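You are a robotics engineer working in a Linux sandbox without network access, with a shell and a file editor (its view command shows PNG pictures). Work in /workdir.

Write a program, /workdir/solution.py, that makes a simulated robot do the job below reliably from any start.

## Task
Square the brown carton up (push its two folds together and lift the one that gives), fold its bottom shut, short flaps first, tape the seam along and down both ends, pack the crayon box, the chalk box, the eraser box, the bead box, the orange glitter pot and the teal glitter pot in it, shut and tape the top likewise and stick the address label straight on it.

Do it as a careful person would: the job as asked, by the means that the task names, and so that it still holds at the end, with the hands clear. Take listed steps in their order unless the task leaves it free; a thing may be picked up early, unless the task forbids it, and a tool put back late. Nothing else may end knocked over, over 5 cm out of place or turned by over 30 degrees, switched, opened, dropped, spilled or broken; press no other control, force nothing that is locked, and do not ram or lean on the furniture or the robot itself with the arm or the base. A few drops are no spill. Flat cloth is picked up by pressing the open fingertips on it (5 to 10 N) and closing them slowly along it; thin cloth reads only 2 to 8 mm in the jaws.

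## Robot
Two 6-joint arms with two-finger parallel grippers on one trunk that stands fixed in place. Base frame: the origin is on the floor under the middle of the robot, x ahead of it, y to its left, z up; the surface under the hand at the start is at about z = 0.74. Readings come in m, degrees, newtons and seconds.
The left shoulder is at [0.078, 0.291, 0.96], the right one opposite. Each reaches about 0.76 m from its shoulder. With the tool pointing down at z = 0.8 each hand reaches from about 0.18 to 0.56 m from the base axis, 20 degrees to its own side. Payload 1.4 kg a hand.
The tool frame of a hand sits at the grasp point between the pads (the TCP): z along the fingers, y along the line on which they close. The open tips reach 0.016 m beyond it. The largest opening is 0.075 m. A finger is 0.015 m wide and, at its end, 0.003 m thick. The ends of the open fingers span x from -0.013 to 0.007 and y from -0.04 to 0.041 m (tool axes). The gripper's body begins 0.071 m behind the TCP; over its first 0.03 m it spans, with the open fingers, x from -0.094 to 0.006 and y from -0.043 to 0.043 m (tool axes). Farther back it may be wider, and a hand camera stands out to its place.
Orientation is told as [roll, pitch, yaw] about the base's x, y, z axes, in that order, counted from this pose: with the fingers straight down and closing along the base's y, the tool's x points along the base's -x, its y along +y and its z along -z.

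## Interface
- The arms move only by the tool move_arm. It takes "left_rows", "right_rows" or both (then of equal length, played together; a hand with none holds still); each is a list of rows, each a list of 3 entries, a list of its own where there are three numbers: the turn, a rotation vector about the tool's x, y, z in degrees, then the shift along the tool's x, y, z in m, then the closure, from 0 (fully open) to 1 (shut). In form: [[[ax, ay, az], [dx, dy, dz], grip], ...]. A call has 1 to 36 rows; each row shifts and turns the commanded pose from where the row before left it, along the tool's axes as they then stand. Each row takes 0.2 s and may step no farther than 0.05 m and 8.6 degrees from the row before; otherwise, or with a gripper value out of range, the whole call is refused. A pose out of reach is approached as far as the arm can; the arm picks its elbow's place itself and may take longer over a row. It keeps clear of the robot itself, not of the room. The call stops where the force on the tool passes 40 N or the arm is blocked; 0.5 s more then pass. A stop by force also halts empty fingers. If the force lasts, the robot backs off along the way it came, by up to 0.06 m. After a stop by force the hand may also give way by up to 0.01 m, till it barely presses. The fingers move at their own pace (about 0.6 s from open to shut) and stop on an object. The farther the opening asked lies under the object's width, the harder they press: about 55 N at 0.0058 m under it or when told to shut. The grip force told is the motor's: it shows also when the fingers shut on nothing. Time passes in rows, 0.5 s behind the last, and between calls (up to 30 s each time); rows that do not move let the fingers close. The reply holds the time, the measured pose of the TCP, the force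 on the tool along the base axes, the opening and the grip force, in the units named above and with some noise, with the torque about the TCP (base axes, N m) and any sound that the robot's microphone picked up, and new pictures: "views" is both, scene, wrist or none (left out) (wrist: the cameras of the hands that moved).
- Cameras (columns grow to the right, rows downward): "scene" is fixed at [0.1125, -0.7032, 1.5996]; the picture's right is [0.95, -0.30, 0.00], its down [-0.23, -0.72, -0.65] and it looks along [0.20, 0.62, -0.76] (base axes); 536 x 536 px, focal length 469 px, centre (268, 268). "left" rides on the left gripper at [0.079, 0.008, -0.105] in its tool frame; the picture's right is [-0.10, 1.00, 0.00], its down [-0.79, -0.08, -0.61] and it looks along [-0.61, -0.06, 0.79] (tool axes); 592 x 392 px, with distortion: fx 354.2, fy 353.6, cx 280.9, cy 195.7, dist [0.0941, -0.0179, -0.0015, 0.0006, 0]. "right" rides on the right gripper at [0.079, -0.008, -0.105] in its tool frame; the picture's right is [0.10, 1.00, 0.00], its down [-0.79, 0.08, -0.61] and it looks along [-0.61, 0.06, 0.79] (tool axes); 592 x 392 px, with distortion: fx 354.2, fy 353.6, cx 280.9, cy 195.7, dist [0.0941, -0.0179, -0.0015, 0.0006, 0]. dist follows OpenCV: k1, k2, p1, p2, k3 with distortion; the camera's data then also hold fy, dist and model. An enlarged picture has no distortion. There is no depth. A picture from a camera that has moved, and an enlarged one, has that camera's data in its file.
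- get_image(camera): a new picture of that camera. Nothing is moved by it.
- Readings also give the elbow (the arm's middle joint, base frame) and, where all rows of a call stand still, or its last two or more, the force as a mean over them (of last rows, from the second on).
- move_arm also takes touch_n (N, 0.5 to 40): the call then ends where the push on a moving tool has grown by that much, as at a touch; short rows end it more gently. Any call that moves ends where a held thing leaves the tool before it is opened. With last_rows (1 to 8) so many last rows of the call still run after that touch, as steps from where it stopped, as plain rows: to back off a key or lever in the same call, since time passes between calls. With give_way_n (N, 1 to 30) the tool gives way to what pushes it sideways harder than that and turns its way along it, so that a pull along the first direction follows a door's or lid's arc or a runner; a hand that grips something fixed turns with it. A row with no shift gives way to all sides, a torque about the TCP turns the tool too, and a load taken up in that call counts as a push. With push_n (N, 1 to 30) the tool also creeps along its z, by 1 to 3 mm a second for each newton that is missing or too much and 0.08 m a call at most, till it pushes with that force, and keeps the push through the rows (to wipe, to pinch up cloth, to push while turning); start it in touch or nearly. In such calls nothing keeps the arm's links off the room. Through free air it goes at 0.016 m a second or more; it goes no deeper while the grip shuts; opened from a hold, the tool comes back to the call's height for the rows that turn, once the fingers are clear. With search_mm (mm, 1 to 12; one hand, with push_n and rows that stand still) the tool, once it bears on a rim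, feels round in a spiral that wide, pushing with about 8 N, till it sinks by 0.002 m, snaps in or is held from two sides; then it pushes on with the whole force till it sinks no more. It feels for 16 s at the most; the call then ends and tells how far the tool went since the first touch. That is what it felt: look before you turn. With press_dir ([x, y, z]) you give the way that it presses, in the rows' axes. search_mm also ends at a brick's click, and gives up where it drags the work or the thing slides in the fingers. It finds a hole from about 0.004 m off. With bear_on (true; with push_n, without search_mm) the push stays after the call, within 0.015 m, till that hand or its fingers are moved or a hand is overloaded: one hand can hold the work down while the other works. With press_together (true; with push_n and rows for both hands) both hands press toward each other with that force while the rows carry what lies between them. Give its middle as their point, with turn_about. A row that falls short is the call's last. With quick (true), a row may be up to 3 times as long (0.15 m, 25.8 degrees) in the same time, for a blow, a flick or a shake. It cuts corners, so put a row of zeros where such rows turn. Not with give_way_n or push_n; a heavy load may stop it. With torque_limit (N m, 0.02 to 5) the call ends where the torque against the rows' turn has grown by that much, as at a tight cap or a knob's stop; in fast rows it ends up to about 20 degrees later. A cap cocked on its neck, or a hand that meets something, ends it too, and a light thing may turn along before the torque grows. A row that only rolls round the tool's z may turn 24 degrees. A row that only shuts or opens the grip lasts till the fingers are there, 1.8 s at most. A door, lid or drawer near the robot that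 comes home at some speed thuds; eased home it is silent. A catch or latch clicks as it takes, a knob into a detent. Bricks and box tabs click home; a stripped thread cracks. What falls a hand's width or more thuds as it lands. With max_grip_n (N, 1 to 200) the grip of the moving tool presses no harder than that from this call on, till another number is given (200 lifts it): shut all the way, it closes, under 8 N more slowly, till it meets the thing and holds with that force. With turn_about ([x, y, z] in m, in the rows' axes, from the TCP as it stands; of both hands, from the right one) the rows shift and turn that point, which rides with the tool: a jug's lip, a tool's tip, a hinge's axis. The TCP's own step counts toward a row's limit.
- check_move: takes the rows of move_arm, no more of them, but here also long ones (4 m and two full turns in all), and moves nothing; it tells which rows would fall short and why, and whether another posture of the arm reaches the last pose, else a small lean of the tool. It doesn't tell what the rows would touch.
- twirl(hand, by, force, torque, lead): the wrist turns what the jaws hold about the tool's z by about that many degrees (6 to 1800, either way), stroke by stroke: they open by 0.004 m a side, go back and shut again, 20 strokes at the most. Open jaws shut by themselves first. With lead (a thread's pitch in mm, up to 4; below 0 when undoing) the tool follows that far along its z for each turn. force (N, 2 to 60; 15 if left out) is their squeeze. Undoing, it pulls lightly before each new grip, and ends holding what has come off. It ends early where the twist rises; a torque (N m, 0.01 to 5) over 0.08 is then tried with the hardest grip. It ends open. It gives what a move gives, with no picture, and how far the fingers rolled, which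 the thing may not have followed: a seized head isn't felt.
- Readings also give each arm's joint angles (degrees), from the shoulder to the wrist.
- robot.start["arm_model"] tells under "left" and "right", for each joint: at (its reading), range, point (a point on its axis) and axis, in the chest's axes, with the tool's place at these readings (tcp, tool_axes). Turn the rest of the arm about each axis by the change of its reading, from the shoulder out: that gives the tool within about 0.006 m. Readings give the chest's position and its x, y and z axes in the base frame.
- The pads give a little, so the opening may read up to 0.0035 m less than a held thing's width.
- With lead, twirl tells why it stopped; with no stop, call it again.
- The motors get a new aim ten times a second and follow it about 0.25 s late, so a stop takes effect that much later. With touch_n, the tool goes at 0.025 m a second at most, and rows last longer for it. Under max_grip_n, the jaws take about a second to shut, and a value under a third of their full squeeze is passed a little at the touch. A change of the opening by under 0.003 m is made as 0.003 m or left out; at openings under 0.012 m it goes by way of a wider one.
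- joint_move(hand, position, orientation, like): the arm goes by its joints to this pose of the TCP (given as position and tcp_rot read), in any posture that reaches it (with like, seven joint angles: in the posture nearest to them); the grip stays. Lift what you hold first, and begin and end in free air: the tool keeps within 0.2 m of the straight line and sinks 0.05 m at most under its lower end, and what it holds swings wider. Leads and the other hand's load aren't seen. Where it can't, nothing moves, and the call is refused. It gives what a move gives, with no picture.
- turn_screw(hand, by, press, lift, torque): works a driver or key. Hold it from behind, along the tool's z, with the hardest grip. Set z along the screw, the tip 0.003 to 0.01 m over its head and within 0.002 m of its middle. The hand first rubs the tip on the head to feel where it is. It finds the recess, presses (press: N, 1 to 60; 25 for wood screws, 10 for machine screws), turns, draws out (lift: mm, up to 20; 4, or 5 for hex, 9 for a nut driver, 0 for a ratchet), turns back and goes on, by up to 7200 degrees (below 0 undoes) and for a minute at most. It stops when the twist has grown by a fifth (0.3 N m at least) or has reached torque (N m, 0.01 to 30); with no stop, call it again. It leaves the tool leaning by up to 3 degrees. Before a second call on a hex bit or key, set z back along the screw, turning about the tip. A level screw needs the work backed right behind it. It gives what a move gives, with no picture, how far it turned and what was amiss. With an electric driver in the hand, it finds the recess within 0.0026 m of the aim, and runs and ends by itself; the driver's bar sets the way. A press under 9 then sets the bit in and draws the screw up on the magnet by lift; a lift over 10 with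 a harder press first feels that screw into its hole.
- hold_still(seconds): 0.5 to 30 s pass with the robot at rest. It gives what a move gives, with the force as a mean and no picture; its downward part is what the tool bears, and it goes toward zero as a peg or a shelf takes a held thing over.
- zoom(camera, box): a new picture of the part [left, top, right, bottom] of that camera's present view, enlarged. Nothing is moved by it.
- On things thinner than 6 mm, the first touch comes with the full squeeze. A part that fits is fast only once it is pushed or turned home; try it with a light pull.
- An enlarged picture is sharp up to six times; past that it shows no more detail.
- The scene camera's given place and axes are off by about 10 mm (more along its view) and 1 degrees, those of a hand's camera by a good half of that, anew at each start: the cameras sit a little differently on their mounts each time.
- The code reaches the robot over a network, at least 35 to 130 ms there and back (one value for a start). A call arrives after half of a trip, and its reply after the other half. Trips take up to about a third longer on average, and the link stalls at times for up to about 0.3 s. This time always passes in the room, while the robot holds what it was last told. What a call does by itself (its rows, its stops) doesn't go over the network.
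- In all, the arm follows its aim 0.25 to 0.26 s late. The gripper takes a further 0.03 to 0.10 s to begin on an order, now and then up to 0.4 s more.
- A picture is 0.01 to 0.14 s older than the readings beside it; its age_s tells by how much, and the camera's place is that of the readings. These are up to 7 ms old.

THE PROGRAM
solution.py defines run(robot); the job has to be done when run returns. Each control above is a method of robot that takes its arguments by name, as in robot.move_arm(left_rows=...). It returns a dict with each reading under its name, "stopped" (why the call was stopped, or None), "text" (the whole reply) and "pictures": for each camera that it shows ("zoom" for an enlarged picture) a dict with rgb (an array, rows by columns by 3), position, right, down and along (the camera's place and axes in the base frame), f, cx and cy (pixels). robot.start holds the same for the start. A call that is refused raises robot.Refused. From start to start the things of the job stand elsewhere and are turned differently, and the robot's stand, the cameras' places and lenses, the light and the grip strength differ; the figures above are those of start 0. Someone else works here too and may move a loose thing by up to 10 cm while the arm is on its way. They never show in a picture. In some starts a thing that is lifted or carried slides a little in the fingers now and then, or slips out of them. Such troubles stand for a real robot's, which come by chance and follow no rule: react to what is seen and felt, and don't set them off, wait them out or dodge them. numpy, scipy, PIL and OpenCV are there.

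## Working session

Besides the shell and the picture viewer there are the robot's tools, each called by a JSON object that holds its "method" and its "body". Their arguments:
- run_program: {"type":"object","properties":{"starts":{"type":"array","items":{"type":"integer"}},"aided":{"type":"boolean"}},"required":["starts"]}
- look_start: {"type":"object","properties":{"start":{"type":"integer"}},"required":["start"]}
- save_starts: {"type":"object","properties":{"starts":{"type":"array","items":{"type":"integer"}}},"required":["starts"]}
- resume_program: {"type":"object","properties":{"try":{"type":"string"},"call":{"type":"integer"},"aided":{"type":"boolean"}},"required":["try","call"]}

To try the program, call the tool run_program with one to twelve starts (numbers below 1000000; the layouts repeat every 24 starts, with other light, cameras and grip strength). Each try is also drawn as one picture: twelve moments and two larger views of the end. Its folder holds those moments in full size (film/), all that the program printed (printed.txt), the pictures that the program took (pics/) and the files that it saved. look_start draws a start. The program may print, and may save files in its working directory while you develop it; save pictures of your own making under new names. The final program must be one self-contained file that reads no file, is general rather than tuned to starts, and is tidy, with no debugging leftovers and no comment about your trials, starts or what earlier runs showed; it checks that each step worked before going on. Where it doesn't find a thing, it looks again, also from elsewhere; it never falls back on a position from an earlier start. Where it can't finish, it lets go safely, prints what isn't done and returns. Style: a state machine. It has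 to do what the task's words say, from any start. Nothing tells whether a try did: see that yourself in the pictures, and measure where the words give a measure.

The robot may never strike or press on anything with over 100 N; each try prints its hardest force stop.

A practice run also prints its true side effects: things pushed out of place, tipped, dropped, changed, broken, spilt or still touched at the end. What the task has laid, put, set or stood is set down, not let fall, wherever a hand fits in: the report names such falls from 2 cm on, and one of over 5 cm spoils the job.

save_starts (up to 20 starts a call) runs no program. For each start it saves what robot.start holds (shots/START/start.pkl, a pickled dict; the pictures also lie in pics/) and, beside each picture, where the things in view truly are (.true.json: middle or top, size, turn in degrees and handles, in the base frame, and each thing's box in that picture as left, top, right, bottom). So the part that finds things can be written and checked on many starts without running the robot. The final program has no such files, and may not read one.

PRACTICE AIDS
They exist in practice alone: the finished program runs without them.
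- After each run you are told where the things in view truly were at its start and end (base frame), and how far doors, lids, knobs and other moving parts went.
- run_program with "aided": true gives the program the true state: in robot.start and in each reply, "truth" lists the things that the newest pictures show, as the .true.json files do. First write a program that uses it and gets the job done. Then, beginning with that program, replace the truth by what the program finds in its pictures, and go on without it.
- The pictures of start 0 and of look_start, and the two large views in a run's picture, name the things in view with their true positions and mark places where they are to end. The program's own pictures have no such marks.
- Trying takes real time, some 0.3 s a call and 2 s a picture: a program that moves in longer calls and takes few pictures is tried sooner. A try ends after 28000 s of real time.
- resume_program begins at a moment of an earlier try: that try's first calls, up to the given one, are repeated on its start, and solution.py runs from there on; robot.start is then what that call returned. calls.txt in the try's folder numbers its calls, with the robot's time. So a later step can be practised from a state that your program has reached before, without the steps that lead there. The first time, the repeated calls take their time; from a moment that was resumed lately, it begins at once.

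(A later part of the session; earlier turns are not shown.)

```bash
cd /workdir; wc -l src/*.py
```

```text
   159 src/a_head.py
   225 src/b_arm.py
   155 src/c_cam.py
   418 src/d_body.py
   172 src/e_flat.py
    71 src/f_carton.py
   179 src/g1_square.py
   218 src/g2_flaps.py
   159 src/g3_tape.py
    38 src/g4_turn.py
   172 src/g5_pack.py
   140 src/g6_label.py
   349 src/g7_see.py
   405 src/h_job.py
  2860 total
```

```bash
cd /workdir; cat src/g4_turn.py; cat src/d_body.py
```

```text
# ---------------------------------------------------------------- turning the carton over

AXLE = vec(-.068, 0, .01)


def axle_height(carton, angle):
    """How high the axle is while the carton, turned end over end by this much, touches the table."""
    corners = carton.pose.local(corners_of(carton.hull)) - AXLE
    return -(corners @ rot(Y, angle).T)[:, 2].min()


def turn_over(body, carton):
    """Two fingertips on the long walls make an axle. Lifted by it the carton swings onto its end, and led
    on with a little weight it rolls over the edge onto its bottom."""
    ground = level(*carton.pose.p[:2], TABLE, carton.pose.yaw)
    inward = ground.R[:, 1]
    angles = np.array([0, 6, 14, 24, 38, 54, 54, 62, 70, 78, 86, 92, 98, 104, 110, 118, 128, 138, 148, 158, 168, 180])
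    lifts = np.interp(np.arange(len(angles)), [3, 6, 7, 9, 20, 21], [0, .028, .024, -.005, -.005, -.002])
    heights = np.array([axle_height(carton, angle) for angle in angles])
    rolled = np.cumsum(np.r_[0, heights[1:] * np.radians(np.diff(np.clip(angles, 60, 118)))])
    along = AXLE[0] + rolled + (-2 * AXLE[0] - rolled[-1]) * np.minimum(angles / 54, 1)
    axles = ground @ np.c_[along, 0 * along, heights + lifts]
    sweep = block(ground, (-.3, -SHORT / 2 - SKIN, 0), (.2, SHORT / 2 + SKIN, .3))
    ways = {}
    for hand in HANDS:
        points = axles + SIDE[hand] * (SHORT / 2 + SKIN + .003) * inward
        keys = [0, 6, 10, 15, 21]
        rooms = body.rooms(hand, points[keys], [TABLE_TOP] + body.surroundings, [[sweep]] * len(keys))
        turning = Slerp(keys, Rotation.from_matrix(smoothest(rooms - 6)))
        ways[hand] = [tip_at(point, turning(k).as_matrix()) for k, point in enumerate(points)]
        body.approach(hand, ways[hand][0].shifted(.02 * SIDE[hand] * inward), 1, 0)
    left, right = ways["left"], ways["right"]
    body.move(left[0], right[0], speed=.04)
    held = body.clamp(left, right, 12)
    body.move(*([FREE, body.arms[hand].aimed.shifted(.025 * SIDE[hand] * inward)] for hand in HANDS), speed=.06)
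    return held

# ---------------------------------------------------------------- moving and looking

STAND = block(BASE, (-.16, -.44, .5), (.16, .44, .935))
MAST = block(BASE, (-.16, -.05, .8), (-.03, .05, 1.7))
CLUTTER = block(BASE, (.15, -1, .5), (1.2, 1, .80))
PARK = {"left": Pose(vec(.24, .56, .95), rot(Z, 40) @ DOWN), "right": Pose(vec(.13, -.6, .95), rot(Z, -62) @ DOWN)}
TABLE_TOP = block(BASE, (.15, -1, .5), (1.2, 1, TABLE))
HAND_ROOM, ELBOW_ROOM, FREE_AIR = .025, .018, .022
FREE = np.zeros(3)
SIGHT = unit(vec(0, -.15, 1))
ATTITUDES = np.array([pointing(toward, tilt, roll) for toward in range(-120, 121, 20) for tilt in (12, 24, 36, 48, 60, 72)
                      for roll in range(-180, 180, 30)])


def crowding(rooms, enough=18):
    """The cost of the poses on a way (last axis) that have less than enough room."""
    return (np.maximum(enough - rooms, 0) ** 2).sum(-1)


def smoothest(rooms, costs=0.0):
    """One attitude for each row of rooms, with room in each and little turning between them."""
    turns = np.degrees(np.arccos(np.clip((np.einsum("aij,bij->ab", ATTITUDES, ATTITUDES) - 1) / 2, -1, 1)))
    total, choices = 30 * ATTITUDES[:, 2, 2], []
    for cost in crowding(rooms[:, :, None]) + costs:
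        steps = total + .04 * turns ** 2
        choices.append(steps.argmin(1))
        total = steps.min(1) + cost
    chosen = [total.argmin()]
    for choice in choices[:0:-1]:
        chosen.insert(0, choice[chosen[0]])
    log("  attitudes", ints([r[c] for r, c in zip(rooms, chosen)]), ints(100 * ATTITUDES[chosen[0], :, 2]), ints(100 * ATTITUDES[chosen[-1], :, 2]))
    return ATTITUDES[chosen]


class Body:
    """Both arms and the cameras, worked in true coordinates."""

    def __init__(self, robot):
        self.robot = robot
        self.arms = {hand: Arm(hand, robot.start) for hand in HANDS}
        self.left, self.right = self.arms["left"], self.arms["right"]
        self.scene = Camera(robot.start["pictures"]["scene"])
        self.scene_error = BASE
        self.gains = {name: np.ones(3) for name in HANDS + ("scene",)}
        self.things = {}
        self.random = np.random.default_rng(1)

    def read(self, reply):
        for arm in self.arms.values():
            arm.read(reply)
        return reply

    def other(self, hand):
        return self.right if hand == "left" else self.left

    def play(self, paths, **options):
        """Run rows of (motor angles, grip, force) for one or both hands.

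        Each joint is told a little more than wanted, to make up for its friction."""
        count = max(len(path) for path in paths.values())
        commands = {hand: [] for hand in paths}
        for hand, path in paths.items():
            arm = self.arms[hand]
            aim, lead = arm.aim, arm.lead
            for q, grip, force in list(path) + [path[-1]] * (count - len(path)):
                pushed = np.clip(lead + 4 * (q - aim), np.minimum(lead, -FRICTION), np.maximum(lead, FRICTION))
                aim, lead, bias = q, pushed, arm.bias_for(q, force)
                p, R, _, _ = chain(hand, np.clip(aim + lead + bias, LIMITS[:, 0] + .5, LIMITS[:, 1] - .5))
                commands[hand].append((Pose(p[0], R[0]), grip, aim, lead, bias, force))
        steps, origins = {hand: [] for hand in paths}, []
        for k in range(count):
            spans = {hand: (commands[hand][k - 1][0] if k else self.arms[hand].sent, commands[hand][k][0])
                     for hand in paths}
            parts = int(max(max(norm(b.p - a.p) / .0495, norm(rotvec(a.R.T @ b.R)) / 8.5)
                            for a, b in spans.values())) + 1
            origins += [k] * parts
            for hand, (a, b) in spans.items():
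                steps[hand] += [(a.toward(b, (n + 1) / parts),) + commands[hand][k][1:] for n in range(parts)]
        for first in range(0, len(origins), 36):
            stopped = self.send({hand: rows[first:first + 36] for hand, rows in steps.items()}, options)
            if stopped:
                emptied = re.search(r"row (\d+).*the held thing left", stopped)
                if not emptied or any(self.arms[hand].held and self.arms[hand].width < .01 for hand in paths):
                    raise Trouble(stopped[:100])
                done = origins[min(first + int(emptied.group(1)), len(origins)) - 1]
                return self.play({hand: path[min(done, len(path) - 1):] for hand, path in paths.items()}, **options)

    def send(self, steps, options):
        """One call of the robot; gives the reason if it ended early."""
        arguments = dict(options)
        for hand, rows in steps.items():
            arm = self.arms[hand]
            arguments[hand + "_rows"] = []
            for pose, arm.grip, arm.aim, arm.lead, arm.bias, arm.force in rows:
                step = arm.sent.inverse() @ pose
                arguments[hand + "_rows"].append([rotvec(step.R).tolist(), step.p.tolist(), float(arm.grip)])
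                arm.sent = pose
        reply = self.read(self.robot.move_arm(**arguments))
        stopped = reply["stopped"] or ("out of reach" if "out of reach" in reply["text"] else None)
        if stopped:
            for hand in steps:
                arm = self.arms[hand]
                arm.sent, arm.aim, arm.force = read_pose(reply, hand), arm.q, np.zeros(3)
                arm.lead = arm.bias = np.zeros(6)
        return stopped

    def move(self, left=None, right=None, speed=.15, spin=35, **options):
        """Take the hands through poses in straight lines, in step with each other.

        An entry is a pose, a grip, a force to press with, or a tuple of these."""
        ways = {hand: way if isinstance(way, list) else [way]
                for hand, way in (("left", left), ("right", right)) if way is not None}
        paths = {hand: [] for hand in ways}
        now = {hand: [self.arms[hand].aimed, self.arms[hand].grip, self.arms[hand].force] for hand in ways}
        for k in range(max(len(way) for way in ways.values())):
            goals = {hand: list(now[hand]) for hand in ways}
            for hand, way in ways.items():
                entry = way[min(k, len(way) - 1)]
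                for part in entry if type(entry) is tuple else [entry]:
                    goals[hand][0 if isinstance(part, Pose) else 1 + np.ndim(part)] = part
            rows = int(max(max(norm(goals[hand][0].p - now[hand][0].p) / speed,
                               norm(rotvec(now[hand][0].R.T @ goals[hand][0].R)) / spin,
                               norm(goals[hand][2] - now[hand][2]) / 12)
                           for hand in ways) * 5 - 1e-3) + 1
            for hand, (goal, grip, force) in goals.items():
                start, _, before = now[hand]
                paths[hand] += [(self.arms[hand].angles(start.toward(goal, part)), grip,
                                 before + part * (force - before)) for part in np.arange(1, rows + 1) / rows]
            now = goals
        for hand, path in paths.items():
            if room_in_joints([row[0] for row in path]).min() < min(-3, room_in_joints(self.arms[hand].aim) - 1):
                raise Trouble(f"the {hand} arm cannot reach")
        self.play(paths, **options)

    def settle(self, *hands, within=.0015, tries=3):
        """In free air, work off what friction and load have left of the way."""
        for _ in range(tries):
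            paths = {}
            for arm in (self.arms[hand] for hand in hands):
                pose, aimed = arm.pose, arm.aimed
                if norm(pose.p - aimed.p) + .002 * norm(rotvec(pose.R.T @ aimed.R)) > within + .001:
                    short = arm.aim - arm.q + WIND_UP * arm.strain
                    way = np.sign(short)
                    enough = np.maximum(way * arm.lead + np.abs(short), np.minimum(
                        .85 * FRICTION, way * arm.strain + 1.7 * FRICTION))
                    arm.lead = np.where(np.abs(short) > .12, way * np.minimum(enough, 4 + arm.weight), arm.lead)
                    paths[arm.hand] = [(arm.aim, arm.grip, arm.force)] * 2
            if not paths:
                return
            self.play(paths)

    def bear(self, hand, way, most=5.0, speed=.06):
        """Go through (pose, force) steps against something that yields, pressing harder where the hand lags."""
        more = np.zeros(3)
        for pose, force in way:
            self.move(**{hand: (pose, force + more)}, speed=speed)
            more = more + .7 * self.arms[hand].wanting
            more *= min(1, most / (norm(more) + 1e-9))

    def clamp(self, lefts, rights, force, down=0.0):
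        """Lead a thing between the two hands' fingertips through poses; tell whether it has stayed between them.

        The fingers are slippery, so they press hard; the soft arms would then skew, which is worked against at each step."""
        more, span = np.zeros(3), norm(lefts[0] @ TIP - rights[0] @ TIP)
        for left, right in zip([lefts[0], *lefts], [rights[0], *rights]):
            axis = unit(self.left.tip - self.right.tip)
            more = more + .3 * (self.left.wanting - self.right.wanting)
            more = more - dot(more, axis) * axis
            more *= min(1, 4 / (norm(more) + 1e-9))
            self.move((left, more - force * axis - down * Z), (right, force * axis - more - down * Z), speed=.05, spin=20); dbg("clamp %s" % ints(more))
            if norm(self.left.tip - self.right.tip) < span - .022:
                return False
        return True

    def shut(self, hand, force=200):
        """Close the jaws with at most this force, and wait until they are at rest."""
        for _ in range(4):
            before = self.arms[hand].width
            self.move(**{hand: [1] * 3}, max_grip_n=force)
            if before - self.arms[hand].width < .001:
                return

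    def wait(self, seconds):
        self.read(self.robot.hold_still(seconds=seconds))

    def clearance(self, hand, q, obstacles, partner=None, width=None, touched=()):
        """For each row of motor angles, the least distance of the arm and its load from things.

        Only the fingertips may meet what is `touched`; `partner` is the other arm's motor angles."""
        middles, radii = self.arms[hand].balls(q, width)
        gaps = [(distance_to(box, middles) - radii).min(1) for box in obstacles]
        gaps += [np.delete(distance_to(box, middles) - radii, TIP_BALLS, 1).min(1) + .004 for box in touched]
        slim = np.minimum(radii[4:], .022)
        gaps += [(distance_to(box, middles[:, 4:]) - slim).min(1) for box in (STAND, MAST)]
        own = np.linalg.norm(middles[:, 9:, None] - middles[:, None, :3], axis=-1)
        gaps.append((own - radii[9:, None] - radii[:3]).min((1, 2)) - .04)
        if partner is not None:
            theirs, their_radii = self.other(hand).balls(partner)
            apart = np.linalg.norm(middles[:, :, None] - theirs[0], axis=-1)
            mine, other = (size + ELBOW_ROOM * (np.arange(len(size)) < 6) for size in (radii, their_radii))
            gaps.append((apart - mine[:, None] - other).min((1, 2)) - HAND_ROOM)
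        return np.min(gaps, 0)

    def ease(self, hand, poses, obstacles=(), **more):
        """For a stack of poses: the room at each, in degrees or millimetres, whichever is less."""
        q = self.arms[hand].angles(poses)
        room = room_in_joints(q)
        hopeful = room > -5
        if hopeful.any():
            room[hopeful] = np.minimum(room[hopeful], 1000 * self.clearance(hand, q[hopeful], obstacles, **more) + 5)
        return room

    def easiest(self, hand, ways, obstacles=(), **more):
        """For ways of equally many poses: the least room on each."""
        poses = stack([pose for way in ways for pose in way])
        return self.ease(hand, poses, obstacles, **more).reshape(len(ways), -1).min(1)

    def rooms(self, hand, points, obstacles, touched):
        """The room for shut fingertips at each point (rows) in each attitude; `touched` has a list for each point."""
        return np.array([self.ease(hand, tip_at(point, ATTITUDES), obstacles, width=0, touched=there)
                         for point, there in zip(points, touched)])

    def attitude(self, hand, points, obstacles, touched, partners, enough=18):
        """The tool axes with the most room for shut fingertips at these points, wherever the other arm is."""
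        rooms = self.rooms(hand, points, obstacles, touched)
        chosen = np.argsort(-np.min(rooms, 0))[:250]
        rooms = [room[chosen] for room in rooms] + [
            self.ease(hand, tip_at(point, ATTITUDES[chosen]), width=0, partner=q) for q in partners for point in points[1:]]
        best = np.argmin(crowding(np.transpose(rooms), enough) + 30 * ATTITUDES[chosen, 2, 2])
        log("  attitude", hand, ints(np.array(rooms)[:, best]), ints(100 * ATTITUDES[chosen[best], :, 2]))
        return ATTITUDES[chosen[best]]

    @property
    def outlines(self):
        """What a hand in free air keeps away from."""
        return [CLUTTER, *(getattr(thing, "hull", thing) for thing in self.things.values())]

    @property
    def surroundings(self):
        """All things but the carton."""
        return [thing for name, thing in self.things.items() if name != "carton"]

    @property
    def solids(self):
        """The same in detail, for a hand that is in among it."""
        return [TABLE_TOP, *(part for thing in self.things.values() for part in getattr(thing, "panels", [thing]))]

    def way_out(self, hand, q, width=None):
        """Motor angles of a short straight way from these angles into free air."""
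        arm, more = self.arms[hand], dict(partner=self.other(hand).q, width=width)
        if self.clearance(hand, q[None], self.outlines, **more)[0] > FREE_AIR:
            return q[None]
        pose, count = arm.pose_at(q), 1500
        mix, scatter, length = self.random.uniform((0, 0, .015), (1, 1, .2), (count, 3)).T[:, :, None]
        shift = length * unit(mix * Z - (1 - mix) * pose.R[:, 2] + .5 * scatter * self.random.normal(size=(count, 3)))
        turn = 2.5 * length * scatter * self.random.normal(size=(count, 3))

        def angles(chosen, parts):
            R = Rotation.from_rotvec((turn[chosen, None] * parts[:, None] ** 2).reshape(-1, 3)).as_matrix()
            tips = pose @ TIP + (shift[chosen, None] * parts[:, None]).reshape(-1, 3)
            return arm.angles(tip_at(tips, R @ pose.R))

        least_room = min(3.0, room_in_joints(q))
        ends = angles(np.arange(count), np.ones(1))
        lack = np.maximum(FREE_AIR - self.clearance(hand, ends, self.outlines, **more),
                          .01 * (least_room - room_in_joints(ends))).clip(0)
        cost = length[:, 0] + .1 * np.linalg.norm(turn, axis=1) + 20 * lack
        chosen, parts = np.argsort(cost)[:160], np.linspace(0, 1, 11)
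        ways = angles(chosen, parts)
        gaps = self.clearance(hand, ways, self.solids, **more).reshape(len(chosen), -1)
        wanted = np.minimum(.015, gaps[:, :1] + .25 * length[chosen] * parts)
        lack = np.maximum(wanted - gaps, .01 * (least_room - room_in_joints(ways).reshape(gaps.shape))).max(1)
        best = np.argmin(cost[chosen] + 20 * lack)
        if lack[best] > .004 or cost[chosen[best]] > .25: log("way_out", hand, "lack %.3f cost %.2f start %.3f" % (lack[best], cost[chosen[best]], gaps[0, 0]))
        return ways.reshape(len(chosen), -1, 6)[best]

    def route(self, hand, start, goal, width=None):
        """Motor angles of a way through free air: straight, or by one or two stops."""
        more = dict(obstacles=self.outlines, partner=self.other(hand).q, width=width)
        ends = np.array([start, goal])
        at_ends = self.clearance(hand, ends, **more) - .003
        room = min(3.0, *room_in_joints(ends))

        def shortfall(stops):
            q = np.vstack([np.linspace(a, b, int(np.abs(b - a).max() / 2.5) + 2) for a, b in zip(stops, stops[1:])])
            wanted = np.minimum(.03, (at_ends + .0007 * np.abs(q[:, None] - ends).max(-1)).min(1))
            return max((wanted - self.clearance(hand, q, **more)).max(), .01 * (room - room_in_joints(q).min()))

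        ways = [[start, goal]]
        for k in range(400):
            spread = vec(20, 22, 22, 25, 18, 10) * (.2 + k / 200)
            parts = [self.random.uniform(.15, .85)] if k % 2 else [.15, .85]
            lifted = spread * (self.random.normal(size=6) - vec(0, .7, .2, .3, 0, 0))
            ways.append([start] + [start + part * (goal - start) + lifted
                                   + .4 * spread * self.random.normal(size=6) for part in parts] + [goal])
        ways.sort(key=lambda stops: sum(norm((b - a) * vec(2, 2, 2, 1, 1, .5)) for a, b in zip(stops, stops[1:])))
        best, least = None, np.inf
        for k in range(1200):
            stops = ways[k] if k < len(ways) else [start, *(
                stop + 5 * self.random.normal(size=6) for stop in (best if len(best) > 2 else ways[1])[1:-1]), goal]
            lack = shortfall(stops)
            if lack < least:
                best, least = stops, lack
            if least <= .00001 * k:
                return best
        raise Trouble(f"no free way for the {hand} arm")

    def leave(self, hand):
        """Draw the hand out from among things."""
        self.follow(hand, [(self.way_out(hand, self.arms[hand].aim), .45, self.arms[hand].grip)])

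    def travel(self, hand, pose, grip=None, pace=1.0):
        """Go to a pose through free air, round whatever is in the way."""
        arm = self.arms[hand]
        goal = arm.angles(pose)
        if room_in_joints(goal) < -3:
            raise Trouble(f"the {hand} arm cannot reach")
        width = None if grip is None else WIDEST * (1 - grip)
        out, into = self.way_out(hand, arm.aim), self.way_out(hand, goal, width)[::-1]
        across = self.route(hand, out[-1], into[0], None if grip is None else max(width, arm.width))
        grip = arm.grip if grip is None else grip
        self.follow(hand, [(out, .45, arm.grip), (np.array(across), pace, grip), (into, .45, grip)])

    def follow(self, hand, legs):
        """Run legs of (stops, pace, grip), straight in the motors' angles from stop to stop."""
        path = []
        for stops, pace, grip in legs:
            if len(stops) < 2:
                continue
            q = np.vstack([np.linspace(a, b, 12, endpoint=False) for a, b in zip(stops, stops[1:])] + [stops[-1]])
            p, R, _, _ = chain(hand, q)
            turns = Rotation.from_matrix(R[:-1].transpose(0, 2, 1) @ R[1:]).magnitude()
            rows = np.max([np.linalg.norm(np.diff(p, axis=0), axis=1) / .042, np.degrees(turns) / 7.5,
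                           np.abs(np.diff(q, axis=0)).max(1) / 11], 0) / pace
            rows = np.r_[0, np.cumsum(rows)]
            times = np.r_[np.linspace(0, rows[-1], int(rows[-1]) + 2)[1:], rows[-1]]
            path += [(vec(*(np.interp(t, rows, joint) for joint in q.T)), grip, FREE) for t in times]
        if path:
            self.play({hand: path})

    def approach(self, hand, pose, grip=None, back=.05):
        """Travel to where a straight run along the fingers leads to the pose."""
        self.travel(hand, drawn_back(pose, back), grip)
        self.settle(hand)

    def park(self, *hands):
        for hand in hands:
            if norm(self.arms[hand].aimed.p - PARK[hand].p) > .03:
                self.travel(hand, PARK[hand])

    def eye(self, hand):
        """The true pose of a hand's camera in the tool's axes."""
        arm = self.arms[hand]
        return Pose(arm.mount.p + arm.errors[16:19], from_rotvec(arm.errors[19:22]) @ arm.mount.R)

    def picture(self, name, box=None):
        """A picture, or an enlarged part of one, in the table's usual colours and with the camera's true pose."""
        if box is None:
            camera = Camera(self.robot.get_image(camera=name)["pictures"][name])
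        else:
            camera = Camera(self.robot.zoom(camera=name, box=[int(side) for side in box])["pictures"]["zoom"])
        gains = colour_gains(camera.rgb)
        if gains is not None:
            self.gains[name] = gains
        camera.rgb = camera.rgb * self.gains[name].astype(np.float32)
        camera.pose = self.scene_error @ camera.pose if name == "scene" else self.arms[name].pose @ self.eye(name)
        for arm in self.arms.values():
            middles, radii = arm.balls(arm.q[None])
            camera.hide(middles[0], radii)
        return camera

    def look(self, around, size=.25):
        """The scene camera's picture, enlarged round a point."""
        seen = self.scene.placed(self.scene_error @ self.scene.pose)
        rows, columns = seen.clear.shape
        half = min(seen.f[0] * size / norm(around - seen.pose.p), rows / 2 - 1)
        u, v = np.clip(seen.project(around), half, vec(columns, rows) - half - 1)
        return self.picture("scene", (u - half, v - half, u + half, v + half))

    def overview(self):
        """The scene camera's whole picture at twice its size, pieced together from four."""
        v, u = (side // 2 for side in self.scene.clear.shape)
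        pieces = [[self.picture("scene", (left, top, left + u, top + v)) for left in (0, u)] for top in (0, v)]
        camera = pieces[0][0]
        camera.rgb, camera.clear = (np.vstack([np.hstack([getattr(piece, part) for piece in row]) for row in pieces])
                                    for part in ("rgb", "clear"))
        return camera

    def viewpoint(self, hand, target, distance, R):
        """The tool pose with these axes whose camera has the target over the fingertips."""
        return Pose(target - R @ (self.eye(hand) @ (distance * SIGHT)), R)

    def lookout(self, hand, target, distance, side=Z):
        """The tool pose from which a hand's camera sees a target, from as near to one side as the arm easily gets."""
        arm, poses = self.arms[hand], self.viewpoint(hand, target, distance, ATTITUDES)
        rooms = self.ease(hand, poses, self.outlines, partner=self.other(hand).q)
        best = np.argmin(crowding(rooms[:, None], 28) + 300 * ATTITUDES @ self.eye(hand).R @ SIGHT @ unit(side)
                         + .15 * np.abs(arm.angles(poses) - arm.aim).sum(1))
        return Pose(poses.p[best], poses.R[best])

    def view(self, hand, target, distance=.28, side=Z):
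        self.travel(hand, self.lookout(hand, target, distance, side))
        self.wait(.5)
        return self.picture(hand)

    @property
    def idle(self):
        """The hands that neither hold nor press anything."""
        return [hand for hand, arm in self.arms.items() if arm.held is None and not arm.pinching and not arm.force.any()]

    def unblock(self, points):
        """Park the idle hands that hide some of these points from the scene camera."""
        eye = self.scene.pose.p
        for hand in self.idle:
            middles, radii = self.arms[hand].balls(self.arms[hand].q[None])
            if (np.linalg.norm(np.cross(unit(points - eye)[:, None], middles[0] - eye), axis=-1) < radii).any(1).mean() > .08:
                self.park(hand)
```

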